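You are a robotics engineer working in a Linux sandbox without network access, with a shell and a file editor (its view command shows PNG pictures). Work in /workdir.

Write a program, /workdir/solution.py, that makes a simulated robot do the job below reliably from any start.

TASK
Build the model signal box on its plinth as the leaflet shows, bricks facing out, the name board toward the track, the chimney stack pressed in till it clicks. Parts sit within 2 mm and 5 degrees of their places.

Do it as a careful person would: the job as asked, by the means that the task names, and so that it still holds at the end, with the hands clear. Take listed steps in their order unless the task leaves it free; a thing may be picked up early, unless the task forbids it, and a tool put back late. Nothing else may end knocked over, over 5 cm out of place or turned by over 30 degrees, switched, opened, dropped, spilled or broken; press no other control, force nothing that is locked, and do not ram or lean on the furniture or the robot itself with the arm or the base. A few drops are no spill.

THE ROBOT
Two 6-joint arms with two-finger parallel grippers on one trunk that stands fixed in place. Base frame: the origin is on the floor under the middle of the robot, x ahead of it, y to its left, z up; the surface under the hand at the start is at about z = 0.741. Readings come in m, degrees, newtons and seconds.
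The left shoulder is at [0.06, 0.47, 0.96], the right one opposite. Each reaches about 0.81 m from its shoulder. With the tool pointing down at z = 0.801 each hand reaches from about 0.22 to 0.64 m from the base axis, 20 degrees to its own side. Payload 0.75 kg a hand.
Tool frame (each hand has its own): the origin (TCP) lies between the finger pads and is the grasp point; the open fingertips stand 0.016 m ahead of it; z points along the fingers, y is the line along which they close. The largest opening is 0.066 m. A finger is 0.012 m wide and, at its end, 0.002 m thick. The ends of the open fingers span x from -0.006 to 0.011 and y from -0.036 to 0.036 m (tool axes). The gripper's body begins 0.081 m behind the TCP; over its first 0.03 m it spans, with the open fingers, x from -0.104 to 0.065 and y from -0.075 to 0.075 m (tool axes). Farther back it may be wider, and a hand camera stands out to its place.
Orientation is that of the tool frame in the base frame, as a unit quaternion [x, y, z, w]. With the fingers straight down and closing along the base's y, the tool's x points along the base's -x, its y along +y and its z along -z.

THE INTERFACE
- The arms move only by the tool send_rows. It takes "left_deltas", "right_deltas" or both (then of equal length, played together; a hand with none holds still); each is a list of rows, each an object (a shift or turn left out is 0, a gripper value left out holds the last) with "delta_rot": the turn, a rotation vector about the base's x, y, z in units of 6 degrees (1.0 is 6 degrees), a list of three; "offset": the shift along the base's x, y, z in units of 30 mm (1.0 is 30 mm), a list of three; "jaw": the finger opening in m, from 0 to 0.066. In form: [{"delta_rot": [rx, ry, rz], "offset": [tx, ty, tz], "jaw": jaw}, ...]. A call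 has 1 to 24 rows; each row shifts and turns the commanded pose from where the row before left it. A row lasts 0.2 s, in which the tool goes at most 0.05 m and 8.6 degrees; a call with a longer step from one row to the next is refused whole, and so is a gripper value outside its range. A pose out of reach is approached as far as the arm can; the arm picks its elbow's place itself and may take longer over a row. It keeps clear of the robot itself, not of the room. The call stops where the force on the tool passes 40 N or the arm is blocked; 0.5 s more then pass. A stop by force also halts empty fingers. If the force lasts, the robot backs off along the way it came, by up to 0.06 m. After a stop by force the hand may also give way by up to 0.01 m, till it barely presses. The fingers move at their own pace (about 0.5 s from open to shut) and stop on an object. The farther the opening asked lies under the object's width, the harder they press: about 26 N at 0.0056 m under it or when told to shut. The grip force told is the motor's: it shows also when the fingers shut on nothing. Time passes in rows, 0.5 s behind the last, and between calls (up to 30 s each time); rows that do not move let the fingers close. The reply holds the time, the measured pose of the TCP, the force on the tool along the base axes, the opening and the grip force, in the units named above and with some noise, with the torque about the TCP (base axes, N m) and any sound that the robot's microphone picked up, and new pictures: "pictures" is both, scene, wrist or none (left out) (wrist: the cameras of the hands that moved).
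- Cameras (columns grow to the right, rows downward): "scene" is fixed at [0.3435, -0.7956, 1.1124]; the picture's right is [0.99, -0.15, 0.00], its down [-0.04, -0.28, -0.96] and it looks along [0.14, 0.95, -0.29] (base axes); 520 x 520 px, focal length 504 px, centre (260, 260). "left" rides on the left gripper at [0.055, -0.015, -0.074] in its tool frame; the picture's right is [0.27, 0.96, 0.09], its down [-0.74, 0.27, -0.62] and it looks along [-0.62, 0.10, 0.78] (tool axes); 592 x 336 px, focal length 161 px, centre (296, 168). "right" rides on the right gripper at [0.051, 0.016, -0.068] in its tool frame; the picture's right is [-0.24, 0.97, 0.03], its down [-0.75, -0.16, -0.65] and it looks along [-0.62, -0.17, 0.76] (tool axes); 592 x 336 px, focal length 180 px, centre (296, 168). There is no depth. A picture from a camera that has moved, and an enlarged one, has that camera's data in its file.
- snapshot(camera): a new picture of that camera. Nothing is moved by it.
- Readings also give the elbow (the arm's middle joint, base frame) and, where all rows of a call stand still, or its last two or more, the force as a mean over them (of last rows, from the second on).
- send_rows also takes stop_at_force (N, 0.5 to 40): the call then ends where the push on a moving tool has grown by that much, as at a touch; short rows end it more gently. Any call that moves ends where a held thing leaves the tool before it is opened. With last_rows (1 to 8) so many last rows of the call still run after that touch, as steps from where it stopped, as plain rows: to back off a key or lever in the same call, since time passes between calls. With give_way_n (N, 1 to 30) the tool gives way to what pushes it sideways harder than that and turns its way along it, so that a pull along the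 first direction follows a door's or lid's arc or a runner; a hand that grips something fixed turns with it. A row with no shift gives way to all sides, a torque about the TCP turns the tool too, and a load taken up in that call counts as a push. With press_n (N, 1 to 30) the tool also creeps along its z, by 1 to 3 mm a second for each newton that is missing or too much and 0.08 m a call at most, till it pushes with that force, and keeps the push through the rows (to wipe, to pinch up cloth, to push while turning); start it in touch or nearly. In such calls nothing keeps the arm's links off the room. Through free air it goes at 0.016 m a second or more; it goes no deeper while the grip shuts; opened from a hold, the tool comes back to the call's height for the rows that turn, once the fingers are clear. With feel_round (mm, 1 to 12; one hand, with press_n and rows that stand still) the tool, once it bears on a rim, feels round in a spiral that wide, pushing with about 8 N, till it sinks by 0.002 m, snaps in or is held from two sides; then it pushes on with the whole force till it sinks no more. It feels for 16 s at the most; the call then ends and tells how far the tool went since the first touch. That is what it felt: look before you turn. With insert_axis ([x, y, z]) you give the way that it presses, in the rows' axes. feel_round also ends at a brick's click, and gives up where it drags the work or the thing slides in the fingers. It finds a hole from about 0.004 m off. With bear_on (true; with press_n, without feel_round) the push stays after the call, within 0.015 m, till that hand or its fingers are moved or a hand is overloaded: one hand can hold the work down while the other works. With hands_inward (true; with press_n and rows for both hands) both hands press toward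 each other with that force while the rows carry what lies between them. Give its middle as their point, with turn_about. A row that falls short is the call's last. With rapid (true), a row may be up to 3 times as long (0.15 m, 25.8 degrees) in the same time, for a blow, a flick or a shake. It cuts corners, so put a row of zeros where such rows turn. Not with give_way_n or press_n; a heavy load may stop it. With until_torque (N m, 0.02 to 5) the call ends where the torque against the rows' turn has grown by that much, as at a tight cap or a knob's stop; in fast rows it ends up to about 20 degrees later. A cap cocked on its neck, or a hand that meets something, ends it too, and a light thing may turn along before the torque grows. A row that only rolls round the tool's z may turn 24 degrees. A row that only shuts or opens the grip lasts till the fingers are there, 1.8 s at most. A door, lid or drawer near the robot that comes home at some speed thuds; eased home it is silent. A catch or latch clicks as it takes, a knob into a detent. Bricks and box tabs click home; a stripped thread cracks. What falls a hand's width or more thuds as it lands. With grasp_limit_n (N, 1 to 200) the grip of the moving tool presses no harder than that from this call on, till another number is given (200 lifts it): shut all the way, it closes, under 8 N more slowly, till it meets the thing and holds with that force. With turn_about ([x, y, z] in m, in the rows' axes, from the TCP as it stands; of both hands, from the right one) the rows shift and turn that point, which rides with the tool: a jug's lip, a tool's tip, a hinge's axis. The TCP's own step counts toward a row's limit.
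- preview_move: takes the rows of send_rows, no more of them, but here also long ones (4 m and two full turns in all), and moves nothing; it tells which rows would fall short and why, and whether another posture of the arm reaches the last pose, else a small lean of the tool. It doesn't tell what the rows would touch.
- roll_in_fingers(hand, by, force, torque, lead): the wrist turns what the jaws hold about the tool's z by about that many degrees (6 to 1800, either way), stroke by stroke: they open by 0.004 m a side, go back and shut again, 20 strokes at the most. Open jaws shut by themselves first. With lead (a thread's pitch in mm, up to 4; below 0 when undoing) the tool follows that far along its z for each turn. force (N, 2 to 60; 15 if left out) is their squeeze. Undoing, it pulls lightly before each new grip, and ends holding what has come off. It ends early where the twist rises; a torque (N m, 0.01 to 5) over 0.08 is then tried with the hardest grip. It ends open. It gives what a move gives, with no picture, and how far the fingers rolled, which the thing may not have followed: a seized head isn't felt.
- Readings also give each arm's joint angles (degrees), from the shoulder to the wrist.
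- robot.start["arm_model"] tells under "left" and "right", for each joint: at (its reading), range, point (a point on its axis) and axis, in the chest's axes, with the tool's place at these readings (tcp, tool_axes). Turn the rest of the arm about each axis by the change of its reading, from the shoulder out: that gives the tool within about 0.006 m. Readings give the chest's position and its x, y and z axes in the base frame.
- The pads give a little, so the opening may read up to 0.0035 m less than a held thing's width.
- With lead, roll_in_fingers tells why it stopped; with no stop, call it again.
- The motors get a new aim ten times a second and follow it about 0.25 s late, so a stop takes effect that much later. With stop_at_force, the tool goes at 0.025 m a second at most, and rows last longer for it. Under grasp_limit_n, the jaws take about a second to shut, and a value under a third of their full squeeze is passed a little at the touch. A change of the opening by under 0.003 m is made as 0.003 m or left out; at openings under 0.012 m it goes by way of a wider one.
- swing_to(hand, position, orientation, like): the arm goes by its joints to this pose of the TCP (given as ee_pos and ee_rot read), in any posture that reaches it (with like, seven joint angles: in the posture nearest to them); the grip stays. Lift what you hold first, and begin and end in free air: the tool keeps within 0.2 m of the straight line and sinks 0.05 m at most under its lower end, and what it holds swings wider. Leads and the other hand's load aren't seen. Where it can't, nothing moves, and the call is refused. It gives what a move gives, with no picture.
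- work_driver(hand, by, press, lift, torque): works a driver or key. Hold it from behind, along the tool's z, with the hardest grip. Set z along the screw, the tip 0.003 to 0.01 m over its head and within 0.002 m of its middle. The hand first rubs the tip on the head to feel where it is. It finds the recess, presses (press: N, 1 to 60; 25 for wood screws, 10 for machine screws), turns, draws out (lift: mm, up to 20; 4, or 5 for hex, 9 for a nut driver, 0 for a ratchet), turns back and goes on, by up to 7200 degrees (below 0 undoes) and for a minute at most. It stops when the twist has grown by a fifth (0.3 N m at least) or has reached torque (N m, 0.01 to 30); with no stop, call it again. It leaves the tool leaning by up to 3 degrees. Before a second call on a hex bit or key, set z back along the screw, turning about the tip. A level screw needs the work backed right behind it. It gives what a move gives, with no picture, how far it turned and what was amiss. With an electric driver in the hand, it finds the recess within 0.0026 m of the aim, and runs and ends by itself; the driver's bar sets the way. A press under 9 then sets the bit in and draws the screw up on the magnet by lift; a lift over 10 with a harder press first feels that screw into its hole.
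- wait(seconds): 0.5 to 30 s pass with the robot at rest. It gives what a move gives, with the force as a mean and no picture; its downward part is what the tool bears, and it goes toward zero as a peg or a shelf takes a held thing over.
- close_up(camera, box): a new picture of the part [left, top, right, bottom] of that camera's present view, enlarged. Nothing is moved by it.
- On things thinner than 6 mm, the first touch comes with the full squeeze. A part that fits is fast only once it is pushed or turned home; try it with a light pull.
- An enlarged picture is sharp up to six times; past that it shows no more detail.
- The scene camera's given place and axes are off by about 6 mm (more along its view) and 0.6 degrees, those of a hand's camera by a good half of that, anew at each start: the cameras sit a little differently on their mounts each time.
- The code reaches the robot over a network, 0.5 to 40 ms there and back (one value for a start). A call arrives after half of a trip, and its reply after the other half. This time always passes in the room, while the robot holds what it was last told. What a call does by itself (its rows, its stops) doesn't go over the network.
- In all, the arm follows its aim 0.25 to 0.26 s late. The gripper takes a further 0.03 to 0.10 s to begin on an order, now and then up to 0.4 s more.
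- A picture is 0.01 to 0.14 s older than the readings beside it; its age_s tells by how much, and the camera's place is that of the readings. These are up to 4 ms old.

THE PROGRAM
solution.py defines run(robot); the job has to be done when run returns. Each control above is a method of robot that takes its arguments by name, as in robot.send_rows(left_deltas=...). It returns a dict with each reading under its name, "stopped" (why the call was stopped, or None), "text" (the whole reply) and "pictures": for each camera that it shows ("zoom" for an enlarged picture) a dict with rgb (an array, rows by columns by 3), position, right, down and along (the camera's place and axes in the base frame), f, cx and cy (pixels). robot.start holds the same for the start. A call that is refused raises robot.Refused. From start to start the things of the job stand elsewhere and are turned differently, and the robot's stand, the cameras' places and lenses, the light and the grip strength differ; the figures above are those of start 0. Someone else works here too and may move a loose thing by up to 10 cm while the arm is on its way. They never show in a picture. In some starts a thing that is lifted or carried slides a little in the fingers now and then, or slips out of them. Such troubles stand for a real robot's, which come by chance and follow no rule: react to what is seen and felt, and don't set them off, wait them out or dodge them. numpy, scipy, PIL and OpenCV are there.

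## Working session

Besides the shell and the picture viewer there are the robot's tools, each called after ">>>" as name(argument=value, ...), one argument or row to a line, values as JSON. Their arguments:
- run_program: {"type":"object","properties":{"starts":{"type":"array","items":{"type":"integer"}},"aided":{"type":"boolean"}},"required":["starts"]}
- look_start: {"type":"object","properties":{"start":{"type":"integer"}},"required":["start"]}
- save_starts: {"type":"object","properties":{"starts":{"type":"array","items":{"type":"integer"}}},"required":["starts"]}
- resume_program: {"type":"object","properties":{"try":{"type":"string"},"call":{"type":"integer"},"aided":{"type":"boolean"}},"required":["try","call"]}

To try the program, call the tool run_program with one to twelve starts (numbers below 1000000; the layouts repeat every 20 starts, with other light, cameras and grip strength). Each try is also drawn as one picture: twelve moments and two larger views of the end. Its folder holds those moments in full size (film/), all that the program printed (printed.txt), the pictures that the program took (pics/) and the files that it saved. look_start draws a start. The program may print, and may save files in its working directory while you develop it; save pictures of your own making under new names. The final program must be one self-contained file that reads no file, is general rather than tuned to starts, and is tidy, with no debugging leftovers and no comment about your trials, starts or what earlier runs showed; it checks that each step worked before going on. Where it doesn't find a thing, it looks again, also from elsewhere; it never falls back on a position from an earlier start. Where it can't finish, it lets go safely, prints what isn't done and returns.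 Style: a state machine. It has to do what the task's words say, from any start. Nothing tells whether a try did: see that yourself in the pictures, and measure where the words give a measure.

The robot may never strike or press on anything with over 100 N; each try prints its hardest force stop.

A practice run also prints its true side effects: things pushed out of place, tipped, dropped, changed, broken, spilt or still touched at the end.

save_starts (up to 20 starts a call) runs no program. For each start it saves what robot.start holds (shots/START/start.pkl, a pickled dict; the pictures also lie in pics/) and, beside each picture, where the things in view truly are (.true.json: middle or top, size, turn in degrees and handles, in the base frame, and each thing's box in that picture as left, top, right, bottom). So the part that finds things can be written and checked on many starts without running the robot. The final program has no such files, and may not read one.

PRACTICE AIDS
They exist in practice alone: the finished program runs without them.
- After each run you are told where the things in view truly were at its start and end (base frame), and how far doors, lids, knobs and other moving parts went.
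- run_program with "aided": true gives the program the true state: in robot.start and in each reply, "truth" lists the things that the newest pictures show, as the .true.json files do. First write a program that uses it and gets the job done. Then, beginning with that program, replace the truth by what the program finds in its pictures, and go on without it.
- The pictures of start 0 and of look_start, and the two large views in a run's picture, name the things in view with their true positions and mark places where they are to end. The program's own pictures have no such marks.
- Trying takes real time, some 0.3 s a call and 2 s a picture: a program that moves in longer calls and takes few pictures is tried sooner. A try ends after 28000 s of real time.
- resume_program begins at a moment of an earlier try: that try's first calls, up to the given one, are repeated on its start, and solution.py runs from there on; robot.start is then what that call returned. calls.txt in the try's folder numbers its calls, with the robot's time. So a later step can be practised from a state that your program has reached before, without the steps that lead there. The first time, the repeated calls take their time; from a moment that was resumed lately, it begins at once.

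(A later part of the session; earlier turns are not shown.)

```bash
cd /workdir; cat src/00_head.py src/10_geometry.py src/20_kit.py
```

```text
"""Builds the model signal box on its plinth.

Both arms are first calibrated against the plinth with their own cameras. Then a state machine
takes the parts in the leaflet's order: it finds one, plans a grasp, picks it up, measures how it
lies in the fingers, feeds it into its seat and checks in pictures that it sits there.

Lengths are in millimetres. A pose is a 4 x 4 matrix, in the base frame unless said otherwise.
"""

import copy
import dataclasses
import enum
import functools
import itertools

import cv2
import numpy as np
from numpy.linalg import inv
from scipy.spatial import ConvexHull
from scipy.spatial.distance import cdist
from scipy.spatial.transform import Rotation


# ---------------------------------------------------------------------------------------------
# Rigid motions
# ---------------------------------------------------------------------------------------------

X, Y, Z = np.eye(3)
STILL = np.eye(4)


def unit(v):
    v = np.asarray(v, float)
    return v / np.maximum(np.linalg.norm(v, axis=-1, keepdims=True), 1e-12)


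def rot(vector):
    return cv2.Rodrigues(np.asarray(vector, float))[0]


def rotvec(R):
    return Rotation.from_matrix(R).as_rotvec()


def pose(R=np.eye(3), p=(0, 0, 0)):
    T = np.eye(4)
    T[:3, :3], T[:3, 3] = R, p
    return T


def shift(p):
    return pose(p=p)


def turn(axis, degrees):
    return pose(rot(np.asarray(axis) * np.radians(degrees)))


def apply(T, points):
    if T.ndim > 2:
        return points @ T[..., :3, :3].swapaxes(-1, -2) + T[..., None, :3, 3]
    return np.asarray(points, float) @ T[:3, :3].T + T[:3, 3]


def twist(T):
    """A small motion as shift and rotation vector."""
    return np.r_[T[:3, 3], rotvec(T[:3, :3])]


def untwist(v):
    return pose(rot(v[3:]), v[:3])


def angle(A, B):
    """The turn between two poses, in degrees."""
    return np.degrees(np.arccos(np.clip((np.sum(A[:3, :3] * B[:3, :3]) - 1) / 2, -1, 1)))


def apart(A, B):
    return np.linalg.norm(A[:3, 3] - B[:3, 3])


def about(point, R):
    return pose(R[:3, :3], point - R[:3, :3] @ point)


def facing(point, direction):
    """A pose at the point with its z along the direction."""
    return pose(Rotation.align_vectors(direction, Z)[0].as_matrix(), point)


def between(A, B, steps):
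    """Evenly spaced poses that lead from one pose to another."""
    swing = rotvec(B[:3, :3] @ A[:3, :3].T)
    return [pose(rot(swing * t) @ A[:3, :3], A[:3, 3] + t * (B[:3, 3] - A[:3, 3]))
            for t in np.arange(1, steps + 1) / steps]


# ---------------------------------------------------------------------------------------------
# Shapes made of convex solids
# ---------------------------------------------------------------------------------------------

class Solid:
    """The hull of some corners. Trim shows in pictures, but neither hides nor hits anything."""

    def __init__(self, corners, material, trim=False):
        self.corners = np.array(corners, float)
        self.material = MATERIALS.index(material)
        planes = ConvexHull(self.corners).equations
        self.planes = planes[np.unique(planes.round(5) + 0.0, axis=0, return_index=True)[1]]
        self.on = np.abs(self.planes[:, :3] @ self.corners.T + self.planes[:, 3:]) < 1e-4
        self.paint = np.ptp(self.corners, axis=0).min() < 0.35
        self.trim = trim or self.paint

    def edges(self):
        for i, j in itertools.combinations(range(len(self.planes)), 2):
            shared = self.corners[self.on[i] & self.on[j]]
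            if len(shared) == 2:
                yield shared[0], shared[1], self.planes[i, :3], self.planes[j, :3]


def box(xs, ys, zs, material, trim=False):
    """A block; a single number stands for a span from minus to plus that much."""
    spans = [(-s, s) if np.isscalar(s) else s for s in (xs, ys, zs)]
    return Solid(list(itertools.product(*spans)), material, trim)


def drum(radius, zs, material, at=(0, 0), trim=False):
    ring = np.arange(16) * np.pi / 8
    return Solid([(at[0] + radius * np.cos(a), at[1] + radius * np.sin(a), z)
                  for a in ring for z in zs], material, trim)


def holed(xs, ys, zs, holes, material):
    """A slab with rectangular holes (xs, ys), cut into blocks."""
    cuts = sorted({*xs, *(x for hole in holes for x in hole[0])})
    blocks = []
    for strip in zip(cuts, cuts[1:]):
        stops = sorted([*ys, *(y for hx, hy in holes if hx[0] < np.mean(strip) < hx[1] for y in hy)])
        blocks += [box(strip, span, zs, material) for span in zip(stops[::2], stops[1::2])]
    return blocks


class Shape:
    """A union of solids, with the edges and surface points that can show in a picture."""

    def __init__(self, solids, spacing):
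        self.solids = solids
        runs = [run for solid in solids for edge in solid.edges() for run in self._runs(solid, *edge)]
        self.ends, self.inward, self.normals, self.sides = (np.array(c) for c in zip(*runs))
        surface = [np.concatenate(c) for c in zip(*(self._surface(s, spacing) for s in solids))]
        mixed = np.argsort(np.arange(len(surface[0])) * 0.618034 % 1)
        self.points, self.facing, self.materials = (c[mixed] for c in surface)
        bulk = [s for s in solids if not s.trim]
        self.hulls = [s.planes for s in bulk]
        self.lumps = [s.corners for s in bulk]
        corners = np.concatenate(self.lumps)
        self.corners = corners[ConvexHull(corners).vertices]
        self.low, self.high = corners.min(0), corners.max(0)
        self.middle = (self.low + self.high) / 2
        self.radius = np.linalg.norm(self.high - self.low) / 2

    def scaled(self, factor):
        other = copy.copy(self)
        for name in ('ends', 'points', 'corners', 'low', 'high', 'middle', 'radius'):
            setattr(other, name, getattr(self, name) * factor)
        other.hulls = [planes * [1, 1, 1, factor] for planes in self.hulls]
        other.lumps = [corners * factor for corners in self.lumps]
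        return other

    def _material_at(self, points, paint):
        found = np.full(len(points), -1)
        low, high = points.min(0), points.max(0)
        for s in self.solids:
            if (paint or not s.paint) and (s.corners.min(0) < high).all() and (s.corners.max(0) > low).all():
                found[(points @ s.planes[:, :3].T + s.planes[:, 3]).max(1) < 0] = s.material
        return found

    def _runs(self, solid, a, b, n1, n2):
        """The stretches of a solid's edge that are edges of the union too. Each comes with the
        direction, normal and material of the face on either side."""
        length = np.linalg.norm(b - a)
        if length < 0.6:
            return
        count = int(min(length * 2, 200)) + 1
        p = a + np.outer((np.arange(count) + 0.5) / count, b - a)
        d1, d2 = unit(n1 * (n1 @ n2) - n2), unit(n2 * (n1 @ n2) - n1)
        if solid.paint:
            if abs(n2[np.ptp(solid.corners, axis=0).argmin()]) > 0.9:
                n1, d1 = n2, d2
            probes = [p + 0.1 * d1 + 0.1 * n1, p - 0.1 * d1 - 0.4 * n1]
        else:
            probes = [p + 0.1 * (u * d + v * n) for d, n in ((d1, n1), (d2, n2))
                      for u, v in ((1, 1), (-1, 1), (-1, -1))]
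        kinds = zip(*(self._material_at(q, False) for q in probes))
        own, done = solid.material, 0
        for kind, group in itertools.groupby(kinds):
            ends = a + np.outer(np.array([done, done := done + len(list(group))]) / count, b - a)
            if solid.paint:
                if kind[0] < 0 <= kind[1]:
                    yield ends, (d1, -d1), (n1, n1), (own, kind[1])
            elif kind[0] < 0 and kind[3] < 0:
                yield ends, (d1, d2), (n1, n2), (own, own)
            elif kind[0] < 0 or kind[3] < 0:
                d, n, above, beyond = (d1, n1, *kind[1:3]) if kind[0] < 0 else (d2, n2, *kind[4:])
                if above >= 0:
                    yield ends, (d, n), (n, d), (own, above)
                elif beyond > own:
                    yield ends, (d, -d), (n, n), (own, beyond)

    def _surface(self, solid, spacing):
        points, normals = [], []
        for plane, on in zip(solid.planes, solid.on):
            face = solid.corners[on]
            u = unit(min(face[1:] - face[0], key=np.linalg.norm))
            axes = np.array([u, np.cross(plane[:3], u)])
            flat = (face - face[0]) @ axes.T
            count = int(np.prod(np.ptp(flat, axis=0)) / spacing ** 2 + 0.5)
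            spread = (0.5 + np.outer(np.arange(count), [0.7548777, 0.5698403])) % 1
            points.append(face[0] + (flat.min(0) + spread * np.ptp(flat, axis=0)) @ axes)
            normals.append(np.tile(plane[:3], (count, 1)))
        p, n = np.concatenate(points), np.concatenate(normals)
        keep = (p @ solid.planes[:, :3].T + solid.planes[:, 3]).max(1, initial=-1) < 1e-3
        if len(p):
            keep &= self._material_at(p + 0.02 * n, True) < 0
        return p[keep], n[keep], np.full(keep.sum(), solid.material)

    def hides(self, points, eye):
        """Whether the shape lies between each point and the eye."""
        hidden = np.zeros(len(points), bool)
        reach = np.linalg.norm(eye - points, axis=1)
        rays = (eye - points) / reach[:, None]
        to_middle = self.middle - points
        along = np.clip(np.sum(to_middle * rays, 1), 0, reach)
        near = np.flatnonzero(np.linalg.norm(to_middle - along[:, None] * rays, axis=1) < self.radius)
        if len(near):
            p, r, far = points[near].T, rays[near].T, reach[near]
            for planes in self.hulls:
                rate = planes[:, :3] @ r + 1e-12
                t = -(planes[:, :3] @ p + planes[:, 3:] + 0.03) / rate
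                enter = np.where(rate < 0, t, 0).max(0)
                leave = np.where(rate > 0, t, far).min(0)
                hidden[near[leave > np.maximum(enter, 0) + 0.05]] = True
        return hidden

    def distance(self, points):
        """About how far each point is from the shape; below zero inside it."""
        return np.min([(planes[:, :3] @ points.T + planes[:, 3:]).max(0) for planes in self.hulls], 0)


class Body:
    """A shape at a pose."""

    def __init__(self, shape, T):
        self.shape, self.T = shape, T

    @property
    def middle(self):
        return apply(self.T, self.shape.middle)

    def moved(self, motion):
        return Body(self.shape, motion @ self.T)

    def surroundings(self, margin):
        """The corners of a box round the body."""
        return apply(self.T, list(itertools.product(*zip(self.shape.low - margin, self.shape.high + margin))))

    def hides(self, points, eye):
        back = inv(self.T)
        return self.shape.hides(apply(back, points), apply(back, eye))

    def distance(self, points):
        return self.shape.distance(apply(inv(self.T), points))


# ---------------------------------------------------------------------------------------------
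# The kit at its full size. Each part has x along the track, y away from it and z up from its foot.
# ---------------------------------------------------------------------------------------------

BOX_X, BOX_Y, GROUND = -22, 13, 14     # middle of the building and top of the plinth
PIT = ((32.2, 78.8), (4.7, 21.3))
STOVE_SOCKET, DESK_SOCKET = ((-38.8, -25.2), (2.2, 15.8)), ((3.7, 24.3), (3.2, 15.8))
LEVER_SOCKET = ((-29.3, 17.3), (-15.8, -3.2))
CHIMNEY_SOCKET = ((-38.25, -25.75), (3.75, 16.25))

# Redness, blueness and brightness of each material against the board's wood, then their spreads.
TONES = {
    'wood': (0, 0, 0, .03, .05, .17), 'table': (-.1, .21, -.08, .03, .04, .17),
    'rack': (.08, .03, -.5, .05, .06, .25), 'ballast': (-.1, .21, -.3, .04, .05, .2),
    'stone': (-.08, .16, -.05, .04, .05, .25), 'concrete': (-.09, .16, .08, .03, .04, .2),
    'grass': (-.4, -.2, -.46, .07, .08, .2), 'sleeper': (-.02, .17, -.65, .06, .05, .25),
    'steel': (-.1, .2, 0, .05, .06, .35), 'brick': (.22, .12, -.32, .13, .08, .26),
    'buff': (.06, .13, -.1, .04, .05, .2), 'plaster': (-.15, .33, .52, .03, .04, .17),
    'green': (-.38, 0, -.6, .16, .09, .25), 'deck': (.1, -.1, -.2, .05, .08, .2),
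    'iron': (-.11, .26, -.92, .06, .08, .25), 'cream': (-.09, .11, .2, .04, .05, .27),
    'sign': (.3, .2, -.45, .2, .1, .3), 'slate': (-.2, .34, -.6, .04, .05, .2),
    'ridge': (.23, .17, -.39, .1, .08, .2), 'lead': (-.18, .33, -.15, .04, .06, .22),
    'tread': (.11, -.06, -.5, .09, .09, .38), 'walnut': (.11, .07, -.48, .08, .08, .23),
    'drawer': (.14, -.08, -.33, .06, .09, .26), 'paper': (-.11, .21, .35, .03, .03, .13),
    'pot': (.25, .03, -.35, .09, .11, .22), 'stack': (.24, .15, -.35, .15, .08, .24),
    'yellow': (.03, -.4, -.1, .08, .35, .3), 'red': (.45, .25, -.45, .33, .2, .3),
    'blue': (-.3, .65, -.45, .22, .28, .3), 'shade': (-.08, .1, -1, .12, .1, .35),
    'finger': (-.14, .3, -.85, .06, .08, .4),
}
MATERIALS = list(TONES)
# Each material has two looks: lit from above, and darker and warmer on a side or in shadow.
LOOK_TONES = np.array([np.add(tone[:3], side) for tone in TONES.values() for side in (0, (.05, -.11, -.55))])
LOOK_SPREADS = np.array([np.multiply(tone[3:], side) for tone in TONES.values() for side in (1, 1.3)])


def mirrored(span):
    return (-span[1], -span[0]), span


def rack_solids():
    return [box((x - half, x + half), np.add(y, rail), (0, 9), 'rack') for rail in mirrored((2, 8))
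            for x, y, half in ((-195, -32, 15), (-275, -32, 15), (-235, 48, 40), (-235, 118, 40))]


def plinth_solids():
    solids = [box(95, 57, (0, 8), 'stone'), *holed((-95, 95), (-57, 57), (8, GROUND), [PIT], 'ballast'),
              box(95, (42, 57), (GROUND, GROUND + 0.2), 'grass'),
              box((-63, 19), (-3, 29), (GROUND, GROUND + 0.1), 'concrete')]
    pier = (((41, 44.8), (12, 15.85)), ((41, 44.8), (20.15, 24)), ((44.8, 53), (15.85, 24)),
            ((49.15, 53), (12, 15.85)))
    solids += [box(np.add(BOX_X, x), np.add(BOX_Y, y), (GROUND, 62), 'brick')
               for xs, ys in pier for x in mirrored(xs) for y in mirrored(ys)]
    solids += [box((x - 1.55, x + 1.6), (-53, -23), (GROUND, 14.6), 'sleeper', True)
               for x in -93 + 8.25 * np.arange(23)]
    return solids + [box(95, (y - 0.6, y + 0.6), (14.6, 16.3), 'steel', True) for y in (-46.75, -29.25)]


def window(x, z, half):
    panes = [box(np.add(x, xs), (-2, -1.9), np.add(z, zs), 'iron')
             for xs in mirrored((0.5, half - 0.9)) for zs in mirrored((0.5, half + 1))]
    stones = [box((x - half - 1.5, x + half + 1.5), (-2.7, -1.7), zs, 'stone', True)
              for zs in ((z - half - 4.5, z - half - 2.4), (z + half + 2, z + half + 5.4))]
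    return [box((x - half, x + half), (-1.9, -1.7), (z - half - 2.4, z + half + 2), 'cream'),
            *panes, *stones]


def wall_solids(half, material, *fittings):
    return [box(half, 1.7, (0, 47.7), material), box(half - 4, (1.7, 1.8), (0, 47.7), 'plaster'), *fittings]


def floor_solids():
    sockets = [STOVE_SOCKET, DESK_SOCKET, LEVER_SOCKET]
    return [box(40.5, 15.5, (0, 6), 'shade'), box(53, 24, (6, 10), 'green'),
            *holed((-48.7, 48.7), (-19.7, 19.7), (10, 16), sockets, 'deck'),
            *(box(*socket, (10, 10.1), 'iron') for socket in sockets)]


def cabin_solids():
    solids = []
    for zs, material in (((0, 18), 'cream'), ((18, 20), 'green'), ((43, 50), 'cream')):
        solids += holed((-52, 52), (-23, 23), zs, [((-49, 49), (-20, 20))], material)
    for ys in mirrored((20, 23.02)):
        solids += [box((x - 1.4, x + 1.4), ys, (0, 49.8), 'green') for x in (-30, -10, 10, 30)]
    for xs in mirrored((49, 52.02)):
        solids += [box(xs, ys, (0, 49.8), 'green') for ys in (1.5, *mirrored((20, 23.02)))]
    return solids + [box(32, (-24, -23), (6, 16), 'sign', True), box((52, 52.4), 8, (2, 42), 'green', True)]


def roof_solids():
    slopes = [(x, y, 10) for x in (-57, 57) for y in (-28, 28)] + [(-32, 0, 26), (32, 0, 26)]
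    return [box(48, 19, (0, 6), 'shade'), box(57, 28, (6, 10), 'green'), Solid(slopes, 'slate'),
            box(33, 1.5, (25.2, 27.8), 'ridge'),
            *holed((-41.5, -22.5), (0.5, 19.5), (12, 33), [CHIMNEY_SOCKET], 'lead')]


def stair_solids():
    outline = ((-23, 6), (23, 6), (23, 10), (-13, 58), (-23, 58))
    solids = [box(23, 8, (0, 6), 'stone'), box((-23, -12), 6.5, (56.5, 58), 'tread')]
    solids += [Solid([(x, y, z) for x, z in outline for y in ys], 'green') for ys in mirrored((6.5, 8))]
    flight = ((22, 6), (22.9, 10), (-12.2, 56.8), (-17, 56.8))
    return solids + [Solid([(x, y, z) for x, z in flight for y in (-6.5, 6.5)], 'tread')]


def lever_solids():
    solids = [box(23, 6, (0, 17), 'iron')]
    colours = 'yellow red red blue iron blue red yellow'.split()
    for x, colour in zip(np.linspace(-19, 19, 8), colours):
        solids += [box((x - 1, x + 1), 1.2, (17, 30), colour),
                   box((x - 0.7, x + 0.7), 0.7, (30, 35), 'steel')]
    return solids


def desk_solids():
    drawers = [box(8, ys, (z, z + 4.2), 'drawer') for ys in mirrored((6, 6.2)) for z in (9, 14, 19)]
    return [box(10, 6, (0, 25), 'walnut'), box(6, 4, (25, 25.3), 'paper'), *drawers]


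def stove_solids():
    return [box(6.5, 6.5, (0, 7), 'iron'), drum(6.25, (7, 25), 'iron'), drum(2, (25, 40), 'iron')]


def chimney_solids():
    shaft = [(x * h, y * h, z) for x in (-1, 1) for y in (-1, 1) for h, z in ((5, 0), (6, 1), (6, 22.5))]
    return [Solid(shaft, 'stack'), box(7, 7, (22.5, 25), 'stone'), drum(2.6, (25, 33), 'pot')]


@dataclasses.dataclass(frozen=True)
class Part:
    """How a part looks, where it goes and how it can be handled."""

    solids: list
    parent: str          # what it is seated in
    seat: np.ndarray     # its pose there
    depth: float         # how far it slides in
    foot: tuple          # half the length and width of what slides in
    grips: tuple         # closing axis, width and places at which it can be pinched
    rests: tuple         # the directions of the sides on which it can lie, but for its foot
    folds: int = 1       # it looks the same after this fraction of a turn
    early: float = 3     # how far short of its seat it may be let go
    inset: tuple = (2.2, 2.2)    # how far inside the seat's corner its lowest corner first dips in
    tilt: tuple = (8, 8)         # the slopes of its foot at that moment, in degrees
    skew: float = 0              # and by how many degrees its far end is turned away from that corner's side
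    corners: tuple = ((1, 1), (1, -1), (-1, 1), (-1, -1))
    slant: float = 0             # how far it keeps off along x for each millimetre above its seat


def wall(half, x, y, yaw, *looks):
    grips = [(Y, 3.4, [(a * half, 0, z) for a in (0, -0.25, 0.25) for z in (37, 42)])]
    if 2 * half < 50:
        grips.append((X, 2 * half, [(0, 0, 42)]))
    return Part(wall_solids(half, *looks), 'plinth', shift((BOX_X + x, BOX_Y + y, GROUND)) @ turn(Z, yaw), 48,
                (half, 1.7), tuple(grips), (Y, -Y), early=18, inset=(1.3, 1.3), tilt=(90 / half, 9), skew=16 / half)


PARTS = {
    'flue wall': wall(44.3, 0, 18, 180, 'buff', box((26, 42), (-6, -1.7), (12, 47.7), 'buff')),
    'two-window wall': wall(44.3, 0, -18, 0, 'brick', *window(-20, 25.5, 8), *window(20, 25.5, 8)),
    'one-window wall': wall(15.3, 47, 0, 90, 'buff', *window(0, 29.5, 6)),
    'door wall': wall(15.3, -47, 0, -90, 'brick', box(8, (-2, -1.7), (0, 38), 'green'),
                      box(10, (-3.2, -1.7), (38, 43.1), 'stone', True)),
    'floor': Part(floor_solids(), 'plinth', shift((BOX_X, BOX_Y, 56)), 6, (40.5, 15.5),
                  ((Y, 48, [(0, 0, 8), (-15, 0, 8), (15, 0, 8)]),), (Z,), tilt=(1.8, 4)),
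    'stairs': Part(stair_solids(), 'plinth', shift((55.5, 13, 8)), 6, (23, 8),
                   ((Y, 16, [(-11, 0, 32), (-14, 0, 44), (-2, 0, 22)]),), (Y, -Y, -X),
                   inset=(1.8, 2), tilt=(4, 7), corners=((1, 1), (1, -1)), slant=0.3),
    'desk': Part(desk_solids(), 'floor', shift((14, 9.5, 10)), 6, (10, 6),
                 ((Y, 12, [(0, 0, 17)]), (X, 20, [(0, 0, 17)])), (Y, X, Z), folds=2, tilt=(5, 8)),
    'stove': Part(stove_solids(), 'floor', shift((-32, 9, 10)), 6, (6.5, 6.5),
                  ((Y, 12.5, [(0, 0, 18)]), (X, 12.5, [(0, 0, 18)])), (Y,), folds=4),
    'lever frame': Part(lever_solids(), 'floor', shift((-6, -9.5, 10)), 6, (23, 6),
                        ((Y, 12, [(0, 0, 13), (-6, 0, 13), (8, 0, 13)]), (X, 46, [(0, 0, 13)])), (Y, -Y),
                        tilt=(2.5, 8)),
    'cabin': Part(cabin_solids(), 'floor', shift((0, 0, 10)), 6, (49, 20),
                  ((Y, 46, [(0, 0, 43), (-20, 0, 43), (20, 0, 43)]),
                   (X, 3, [(-50.5, 0, 44), (50.5, 0, 44)])),
                  (Y, -Y, Z), inset=(-2.2, -1.8), tilt=(1.5, 3.5), corners=((1, 1), (-1, 1))),
    'roof': Part(roof_solids(), 'cabin', shift((0, 0, 44)), 6, (48, 19),
                 ((Y, 56, [(0, 0, 8), (-15, 0, 8), (15, 0, 8)]),), (Z + Y / 2, Z - Y / 2),
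                 inset=(1.5, 1.5), tilt=(1.5, 3.5)),
    'chimney': Part(chimney_solids(), 'roof', shift((-32, 10, 26.7)), 6.3, (6, 6),
                    ((Y, 12, [(0, 0, 17)]), (X, 12, [(0, 0, 17)])), (Y,), folds=4, inset=(1.8, 1.8)),
}
WALLS = [name for name in PARTS if name.endswith('wall')]
GROUNDS = {'table': ([box(420, (-170, 240), (-12, -11), 'table')], 12),
           'board': ([box(320, (-102, 188), (-11, 0), 'wood'), *rack_solids()], 8),
           'racks': (rack_solids(), 8), 'plinth': (plinth_solids(), 3)}


@functools.cache
def full_size(name):
    return Shape(PARTS[name].solids, 1.2) if name in PARTS else Shape(*GROUNDS[name])
```

```bash
cd /workdir; cat src/30_vision.py src/72_search.py
```

```text
# ---------------------------------------------------------------------------------------------
# Matching shapes with pictures
# ---------------------------------------------------------------------------------------------

def sample(image, pixels):
    """The image's values at an array of pixel positions; zero outside it."""
    flat = np.asarray(pixels, np.float32).reshape(len(pixels), -1, 2)
    return cv2.remap(image, flat, None, cv2.INTER_LINEAR).reshape(pixels.shape[:-1] + image.shape[2:])


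class View:
    """A picture, its camera's pose and lens, and the pieces of the robot that stand in its way."""

    def __init__(self, camera, rgb, f, centre, T, blockers=()):
        self.camera, self.rgb, self.f, self.centre, self.T = camera, rgb, f, centre, T
        self.blockers = list(blockers)
        self.size = np.array(rgb.shape[1::-1])
        self.cast = np.zeros(3, np.float32)
        self.free = np.ones(rgb.shape[:2], np.float32)
        self.grounds = np.dstack([self.free, self.free, 0 * self.free])
        self._cache = {}

    def _cached(self, key, make):
        if key not in self._cache:
            self._cache[key] = make()
        return self._cache[key]

    @property
    def eye(self):
        return self.T[:3, 3]

    @property
    def smooth(self):
        return self._cached('smooth', lambda: cv2.GaussianBlur(self.rgb.astype(np.float32), (0, 0), 0.7))

    @property
    def tones(self):
        """Redness, blueness and brightness, on a log scale."""
        mix = np.array([[1, -1, 0], [0, -1, 1], [1 / 3, 1 / 3, 1 / 3]])
        return self._cached('tones', lambda: cv2.transform(np.log(self.smooth + 10), mix))

    def move(self, motion):
        self.T, self.blockers = motion @ self.T, [body.moved(motion) for body in self.blockers]
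        return self

    def moved(self, motion):
        return copy.copy(self).move(motion)

    def project(self, points):
        q = apply(inv(self.T), points)
        return q[..., :2] / np.maximum(q[..., 2:], 0.01) * self.f + self.centre

    def pixels_per_mm(self, point):
        return self.f / max((point - self.eye) @ self.T[:3, 2], 1)

    def frames(self, points, border=3):
        pixels = self.project(points)
        return ((pixels > border) & (pixels < self.size - 1 - border)).all(-1)

    def sees(self, points, bodies):
        seen = np.ones(len(points), bool)
        for body in bodies:
            seen[seen] = ~body.hides(points[seen], self.eye)
        return seen

    def reduced(self, factor):
        """The same view with pixels about that many times as large."""
        factor = 2 ** (max(round(2 * np.log2(factor)), 0) / 2)

        def make():
            rgb, *masks = (cv2.resize(image, None, fx=1 / factor, fy=1 / factor, interpolation=cv2.INTER_AREA)
                           for image in (self.rgb, self.free, self.grounds))
            small = View(self.camera, rgb, self.f / factor, (self.centre + 0.5) / factor - 0.5, self.T)
            small.cast, small.free, small.grounds = self.cast, *masks
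            return small

        small = self._cached(factor, make)
        small.T, small.blockers = self.T, self.blockers
        return small

    def _cover(self, bodies):
        covered = np.zeros_like(self.free)
        for body in bodies:
            for corners in body.shape.lumps:
                points = apply(body.T, corners)
                if ((points - self.eye) @ self.T[:3, 2]).min() > 0:
                    outline = np.clip(self.project(points), -3e4, 3e4).round().astype(np.int32)
                    cv2.fillConvexPoly(covered, cv2.convexHull(outline), 1)
        return covered

    def mask(self, bodies, grounds=()):
        """Leaves the pixels that these bodies and the blockers cover out of all searches. Given the board
        and its racks as grounds, wood, table and racks count as background only where they are."""
        rim = np.ones((5, 5))
        self.free = 1 - cv2.dilate(self._cover([*self.blockers, *bodies]), rim)
        if grounds:
            wood, racks = (self._cover([body]) for body in grounds)
            self.grounds = cv2.dilate(np.dstack([wood, 1 - wood, racks]), rim, iterations=2)
        self._cache.clear()

    def balance(self, bodies):
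        """Finds the picture's exposure and colour cast from the bodies that it is known to show."""
        differences = []
        for body in bodies:
            points, looks, _ = facets(self, body, bodies, 6000, True)
            if len(points):
                pixels = self.project(points)
                differences += list((sample(self.tones, pixels) - LOOK_TONES[looks])[sample(self.free, pixels) > 0.9])
        if len(differences) < 10:
            differences = self.tones[self.free > 0][::20] - LOOK_TONES[0]
        self.cast = np.median(differences, 0).astype(np.float32)
        self._cache.clear()

    def _likeness(self, look):
        def make():
            spread = LOOK_SPREADS[look]
            mix = np.c_[np.diag(1 / spread), -(LOOK_TONES[look] + self.cast) / spread]
            distance = cv2.transform(np.square(cv2.transform(self.tones, mix)), np.ones((1, 3)))
            return np.float32(1 / spread.prod()) / np.square(np.square(1 + distance / 6))

        return self._cached(('likeness', look), make)

    def evidence(self, look):
        """From 1 where a pixel has that look to -1 where it has that of the background."""
        def make():
            own = self._likeness(look)
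            ground = sum(self._likeness(k) * self.grounds[..., k // 2] for k in range(6) if k // 2 != look // 2)
            return (own - ground - 20) / (own + ground + 40) * self.free

        return self._cached(('evidence', look), make)

    @property
    def grain(self):
        """The strength of the edges, as a vector at twice the angle of their normal."""
        def make():
            image = np.log(self.smooth + 25)
            gx, gy = cv2.Sobel(image, -1, 1, 0), cv2.Sobel(image, -1, 0, 1)
            xx, xy, yy = (cv2.transform(m, np.ones((1, 3))) for m in (gx * gx, gx * gy, gy * gy))
            return np.dstack([xx - yy, 2 * xy]) * (self.free / (xx + yy + 0.5))[..., None]

        return self._cached('grain', make)


def facets(view, body, bodies, most, framed):
    """Points of the body's surface that face the camera, with their looks and apparent shares of it."""
    shape = body.shape
    points, normals = apply(body.T, shape.points[:most]), shape.facing[:most] @ body.T[:3, :3].T
    slant = np.sum(normals * unit(view.eye - points), 1)
    keep = (slant > 0.15) & (view.frames(points) if framed else True)
    keep[keep] = view.sees(points[keep], bodies)
    looks = 2 * shape.materials[:most] + (normals[:, 2] < 0.5)
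    return points[keep], looks[keep], slant[keep] / len(points)


class Outline:
    """Pieces of a body's edges, each some pixels long, that a view can see past the given bodies."""

    def __init__(self, view, body, bodies, length, framed=True):
        shape = body.shape
        ends = apply(body.T, shape.ends)
        span = np.linalg.norm(np.diff(view.project(ends), axis=1)[:, 0], axis=1)
        count = np.where(span > 2.5, np.clip(np.round(span / length), 1, 150), 0).astype(int)
        k = np.repeat(np.arange(len(count)), count)
        steps = (ends[k, 1] - ends[k, 0]) / count[k, None]
        points = ends[k, 0] + steps * (np.arange(len(k)) - (np.cumsum(count) - count)[k] + 0.5)[:, None]
        normals = shape.normals[k] @ body.T[:3, :3].T
        facing = np.einsum('nkj,nj->nk', normals, view.eye - points) > 0
        bend = np.sum(normals[:, 0] * normals[:, 1], 1)
        rounded = (bend > 0.9) & (bend < 0.999) & facing.all(1)
        keep = facing.any(1) & ~rounded & (view.frames(points, 4) if framed else True)
        keep[keep] = view.sees(points[keep], bodies)
        self.points, self.runs = points[keep], k[keep]
        self.pixels = view.project(self.points)
        self.along = (view.project(self.points + 0.01 * steps[keep]) - self.pixels) * 100
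        self.across = unit(self.along) @ np.array([[0, 1], [-1, 0]])
        crease = facing[keep].all(1) & (shape.sides[self.runs, 0] == shape.sides[self.runs, 1])
        self.weights = np.minimum(np.linalg.norm(self.along, axis=1) / length, 1) * np.where(crease, 0.5, 1)

    def steps_nearby(self, view, reach):
        """The steps in colour across each piece: how far off they lie and how clear they are."""
        across, along = np.arange(-reach - 2, reach + 3), np.linspace(-0.4, 0.4, 5)
        grid = (self.pixels[:, None, None] + self.along[:, None, None] * along[:, None, None]
                + self.across[:, None, None] * across[:, None])
        profile = sample(view.smooth, np.clip(grid, 0, view.size - 1)).mean(1)
        slope = np.linalg.norm((profile[:, 2:] - profile[:, :-2]) / (profile.mean(1, keepdims=True) + 25), axis=2)
        before, at, after = slope[:, :-2], slope[:, 1:-1], slope[:, 2:]
        peak = (at >= before) & (at > after) & (at > 0.04)
        fraction = np.where(peak, 0.5 * (before - after) / np.minimum(before - 2 * at + after, -1e-6), 0)
        return across[2:-2] + fraction, np.where(peak, at / (at + 0.15), 0)


def sweep(views, bodies, motions, step, others=(), blend=(0.5, 1)):
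    """How well the bodies match the views, in a blend of colours and edges, after each of these motions."""
    total, weight = np.zeros(len(motions)), np.full(len(motions), 0.3)
    for whole, body in itertools.product(views, bodies):
        scale = whole.pixels_per_mm(body.middle)
        inside = np.flatnonzero(whole.frames(apply(motions, body.middle[None])[:, 0], -0.5 * body.shape.radius * scale))
        if not len(inside):
            continue
        view = whole.reduced(step * scale / 2)
        lens = np.array([[view.f, 0, view.centre[0]], [0, view.f, view.centre[1]], [0, 0, 1]]) @ inv(view.T)[:3]
        lenses = np.ascontiguousarray((lens @ motions[inside]).transpose(1, 2, 0), np.float32)

        def read(image, points):
            u, v, w = np.c_[points, np.ones(len(points))].astype(np.float32) @ lenses
            w = np.maximum(w, 1)
            return cv2.remap(image, u / w, v / w, cv2.INTER_LINEAR)

        points, looks, areas = facets(view, body, (*bodies, *others), 400 if len(motions) > 1 else 6000, False)
        length = max(3.0, body.shape.radius * view.pixels_per_mm(body.middle) / 6)
        outline = Outline(view, body, (*bodies, *others), length, False)
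        if len(points) < 10 or len(outline.points) < 5:
            continue
        colour = sum(areas[looks == k] @ read(view.evidence(k), points[looks == k]) for k in set(looks))
        nx, ny = outline.across.T
        wanted = np.c_[nx * nx - ny * ny, 2 * nx * ny] * (outline.weights / outline.weights.sum())[:, None]
        edges = np.einsum('nmk,nk->m', read(view.grain, outline.points), wanted.astype(np.float32))
        broadness = min(7 * areas.sum(), 1)
        total[inside] += broadness * (blend[0] * colour / areas.sum() + blend[1] * edges)
        weight[inside] += broadness * read(view.free, points[::4]).mean(0)
    return total / weight


def grid(anchor, reach, step, turns=(0,), lifts=(0,)):
    """Motions that shift things over a disc in the anchor's x and y, turn them about its z and
    lift them along it."""
    marks = np.arange(-(reach // step), reach // step + 1) * step
    spots = [(x, y, z) for x in marks for y in marks for z in lifts if np.hypot(x, y) <= reach + step / 2]
    local = np.tile([turn(Z, degrees) for degrees in turns], (len(spots), 1, 1))
    local[:, :3, 3] = np.repeat(spots, len(turns), 0)
    return anchor @ local @ inv(anchor)


def scan(views, bodies, starts, motions, step, others=()):
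    """For each motion to start with, the best one to follow it: scores and whole motions, the best first."""
    found = []
    for start in starts:
        scores = sweep(views, [body.moved(start) for body in bodies], motions, step, others)
        found.append((scores.max(), motions[scores.argmax()] @ start))
    return sorted(found, key=lambda item: -item[0])


class Freedom:
    """A small motion that some bodies and views may have made together. It is known to about
    `spread`: three shifts along the anchor's axes and three turns about them, in degrees."""

    def __init__(self, members, anchor, spread):
        self.members, self.anchor = members, anchor
        self.spread = np.r_[spread[:3], np.radians(spread[3:])]


def unsteady(views, factor=1):
    """The freedoms that stand for how well the cameras' poses are known."""
    return [Freedom([view], view.T, factor * np.repeat((0.3, 0.03) if view.camera == 'scene' else (0.6, 0.15), 3))
            for view in views]


class Fit:
    """The motions that lay some bodies' edges on those in the views. The first freedom is the main
    one and begins with `start`."""

    def __init__(self, views, bodies, others, freedoms, reaches=(8, 6, 4, 3, 2), start=STILL):
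        self.freedoms, self.x = freedoms, np.zeros((len(freedoms), 6))
        self.x[0] = twist(inv(freedoms[0].anchor) @ start @ freedoms[0].anchor)
        prior = np.diag(1 / np.concatenate([freedom.spread for freedom in freedoms]) ** 2)
        self.information, self.tallies = prior, {}
        for reach in reaches:
            moved = {thing: thing.moved(self.motion_of(thing)) for thing in (*views, *bodies)}
            rows = {(view, body): row for view in views for body in bodies
                    if (row := self._rows(view, body, moved, [*map(moved.get, bodies), *others], reach))}
            if not rows:
                break
            slopes, offsets, clarity, weights = (np.concatenate(c) for c in zip(*rows.values()))
            change, each = np.zeros(self.x.size), np.arange(len(slopes))
            for width in np.geomspace(reach / 2, max(reach / 5, 0.6), 6):
                votes = clarity / (1 + ((offsets - (slopes @ change)[:, None]) / width) ** 2 / 2) ** 2
                best = votes.argmax(1)
                trust = votes[each, best] * weights / width ** 2
                self.information = slopes.T * trust @ slopes + prior
                pull = slopes.T @ (trust * offsets[each, best]) - prior @ self.x.ravel()
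                change = np.linalg.solve(self.information, pull)
            self.x = np.array([twist(untwist(step) @ untwist(x)) for step, x in zip(change.reshape(-1, 6), self.x)])
            firsts = np.cumsum([0, *(len(row[0]) for row in rows.values())])[:-1]
            self.tallies = dict(zip(rows, np.add.reduceat(np.c_[weights * (votes[each, best] > 0.1), weights], firsts)))

    def _rows(self, view, body, moved, hiding, reach):
        camera = moved[view]
        outline = Outline(camera, moved[body], (*camera.blockers, *hiding), 12)
        if not len(outline.points):
            return None
        q = apply(inv(camera.T), outline.points)
        pull = np.c_[outline.across, -np.sum(outline.across * q[:, :2], 1) / q[:, 2]] * (camera.f / q[:, 2:])
        slopes = np.zeros((len(q), len(self.freedoms), 6))
        for k, freedom in enumerate(self.freedoms):
            if sign := (body in freedom.members) - (view in freedom.members):
                local = sign * pull @ camera.T[:3, :3].T @ freedom.anchor[:3, :3]
                slopes[:, k] = np.c_[local, np.cross(apply(inv(freedom.anchor), outline.points), local)]
        return slopes.reshape(len(q), -1), *outline.steps_nearby(view, reach), outline.weights

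    def _motions(self):
        return [freedom.anchor @ untwist(x) @ inv(freedom.anchor) for freedom, x in zip(self.freedoms, self.x)]

    @property
    def motion(self):
        return self._motions()[0]

    def motion_of(self, thing):
        motions = [motion for motion, freedom in zip(self._motions(), self.freedoms) if thing in freedom.members]
        return functools.reduce(np.matmul, motions, STILL)

    def share_of(self, *things):
        """The share of the edges, of these bodies and in these views, that were found."""
        found, sought = sum((tally for pair, tally in self.tallies.items() if set(things) <= set(pair)), np.array([0, 1]))
        return found / sought

    @property
    def share(self):
        return self.share_of()


def best_fit(starts, *terms):
    """The best of the fits that begin with these motions; a very good one ends the search."""
    best = None
    for start in starts:
        fit = Fit(*terms, start=start)
        if not best or fit.share > best.share + 0.01:
            best = fit
        if best.share > 0.85:
            break
    return best


def nudges(T, size):
    """No motion, then shifts either way along the axes of a pose."""
    return [STILL, *(shift(sign * size * axis) for axis in T[:3, :3].T for sign in (1, -1))]


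# ---------------------------------------------------------------------------------------------
# Finding the parts
# ---------------------------------------------------------------------------------------------

@dataclasses.dataclass
class Match:
    """A pose in which the pictures may show a part, and how well they do."""

    quality: float
    name: str
    T: np.ndarray
    views: list

    def __lt__(self, other):
        return self.quality < other.quality


def jitters(centre, size):
    """Many small motions round a point, of up to some times `size` millimetres; the first is none."""
    draws = np.random.default_rng(0).normal(size=(700, 6)) * np.linspace(0, size, 700)[:, None]
    motions = np.tile(STILL, (len(draws), 1, 1))
    motions[:, :3, :3], motions[:, :3, 3] = Rotation.from_rotvec(draws[:, 3:] * 0.07).as_matrix(), draws[:, :3]
    return shift(centre) @ motions @ shift(-centre)


class Search:
    """Looks for loose parts in what some views show besides the bodies that are known."""

    CELL, LEVELS = 3, (2.0, 8.0, 18.0, 36.0)

    def __init__(self, site, views, known):
        self.site, self.views, self.known = site, views, known
        for view in views:
            view.mask([body for body in known if body is not site.board], (site.board, site.racks))

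    def _on_ground(self, points):
        """The points of the board or the table that lie under these."""
        board, local = self.site.board.shape, apply(inv(self.site.T), points)
        on_board = ((local > board.low) & (local < board.high))[..., :2].all(-1)
        local[..., 2] = np.where(on_board, 0, board.low[2])
        return apply(self.site.T, local)

    def _stances(self, name, yaws):
        """The poses in which a part rests on the ground with its middle over the origin."""
        shape = self.site.shapes[name]
        for k, rest in enumerate(resting_turns(name)):
            for yaw in yaws:
                if k or yaw < 360 / PARTS[name].folds:
                    T = turn(Z, yaw) @ rest @ shift(-shape.middle)
                    yield shift(-Z * apply(T, shape.corners)[:, 2].min()) @ T

    def _likeness(self, shape, points):
        """How much each point has the shape's colours from all sides, from 0 to 1."""
        materials = np.flatnonzero(np.bincount(shape.materials) > 0.08 * len(shape.materials))
        total, weight = 0, 0.6
        for view in self.views:
            small, share = view.reduced(2), 0.3 if view.camera == 'scene' else 1
            evidence = np.max([small.evidence(2 * k + side) for k in materials for side in (0, 1)], 0)
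            values = sample(np.dstack([np.clip(evidence + 0.6, 0, 1) * small.free, small.free]), small.project(points))
            total, weight = total + share * values[..., 0], weight + share * values[..., 1]
        return (total / weight) ** 2

    def spots(self, name, count):
        """The places where something of about the part's colours and outline stands."""
        def cells(xs, ys):
            return np.stack(np.meshgrid(np.arange(*xs, self.CELL), np.arange(*ys, self.CELL), self.LEVELS), -1)

        shape = self.site.shapes[name]
        area = cells((-450, 450), (-210, 280))
        points = self._on_ground(apply(self.site.T, area)) + area * Z
        likeness, rating = self._likeness(shape, points), -1
        half = (shape.radius // self.CELL + 3) * self.CELL
        near = cells((-half, half + 1), (-half, half + 1))
        for T in self._stances(name, range(0, 360, 10 if shape.radius > 45 else 20)):
            gaps = Body(shape, T).distance(near.reshape(-1, 3)).reshape(near.shape[:3])
            inside, around = gaps < 1.5, (gaps > 4) & (gaps < 10)
            kernel = inside / inside.sum() - 1.4 * around / around.sum()
            rating = np.maximum(rating, sum(cv2.filter2D(likeness[..., k], -1, kernel[..., k]) for k in range(len(self.LEVELS))))
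        places, spots = points[:, :, 1], []
        for _ in range(count):
            spots.append(places[np.unravel_index(rating.argmax(), rating.shape)])
            rating[np.linalg.norm(places - spots[-1], axis=-1) < 10 + shape.radius / 3] = -1
        return spots

    def _views_of(self, point):
        """The views that show a point best; of the scene camera, only one."""
        def plainness(view):
            pixel = view.project(point)
            return view.sees(point[None], view.blockers)[0] - np.abs(pixel / view.size - 0.5).max()

        ranked = sorted((view for view in self.views if view.frames(point)), key=plainness, reverse=True)
        return [view for view in ranked if view.camera != 'scene'][:4] + [view for view in ranked if view.camera == 'scene'][:1]

    def _guesses(self, name, spot):
        """Scores and poses of a part that rests on the ground near a spot, the best first."""
        shape, views, found = self.site.shapes[name], self._views_of(spot), []
        step = 1.5 + shape.radius / 25
        motions = grid(shift(spot), 7 + shape.radius / 10, step, (-10, 0, 10))
        motions[:, 2, 3] += self._on_ground(apply(motions, spot[None])[:, 0])[:, 2]
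        central = motions[len(motions) // 2]
        for stance in self._stances(name, range(0, 360, 30)):
            T = shift((*spot[:2], 0)) @ stance
            scores = sweep(views, [Body(shape, central @ T)], motions @ inv(central), step, self.known)
            found.append((scores.max(), motions[scores.argmax()] @ T))
        return sorted(found, key=lambda guess: -guess[0])

    def _polish(self, name, T):
        """The best match near a pose, in which the part may also lean."""
        body = Body(self.site.shapes[name], T)
        views = self._views_of(body.middle)
        for size in (3, 3, 2, 1.3, 0.8):
            body = body.moved(scan(views, [body], [STILL], jitters(body.middle, size), 1 + size / 2, self.known)[0][1])
        freedoms = [Freedom([body], shift(body.middle), (1, 1, 1, 4, 4, 4)), *unsteady(views)]
        fit = Fit(views, [body], self.known, freedoms, (4, 3, 2, 2))
        body, views = body.moved(fit.motion), [view.moved(fit.motion_of(view)) for view in views]
        score = sweep(views, [body], STILL[None], 1.2, self.known, (1, 1))[0]
        return Match(score + fit.share * min(len(views) / 2, 1), name, body.T, views)

    def _right_way_round(self, match, names):
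        """Tells by the colours which way round the part lies, and which of the parts with that outline it is."""
        def colours(option):
            body = Body(self.site.shapes[option[0]], option[1])
            return sweep(match.views, [body], STILL[None], 0.8, self.known, (1, 0))[0] + 0.02 * body.T[2, 2]

        middle = self.site.shapes[match.name].middle * Z
        poses = [match.T, *(match.T @ about(middle, turn(axis, 180)) for axis in (X, Y, Z))]
        name, T = max(itertools.product(names, poses), key=colours)
        return match if T is match.T and name == match.name else self._polish(name, T)

    def match(self, name, spots, twins=()):
        """The best match near any of the spots; it may turn out to be one of the part's twins."""
        guesses = sorted((guess for spot in spots for guess in self._guesses(name, spot)[:3]), key=lambda guess: -guess[0])
        return self._right_way_round(max(self._polish(name, T) for _, T in guesses[:5]), [name, *twins])
```

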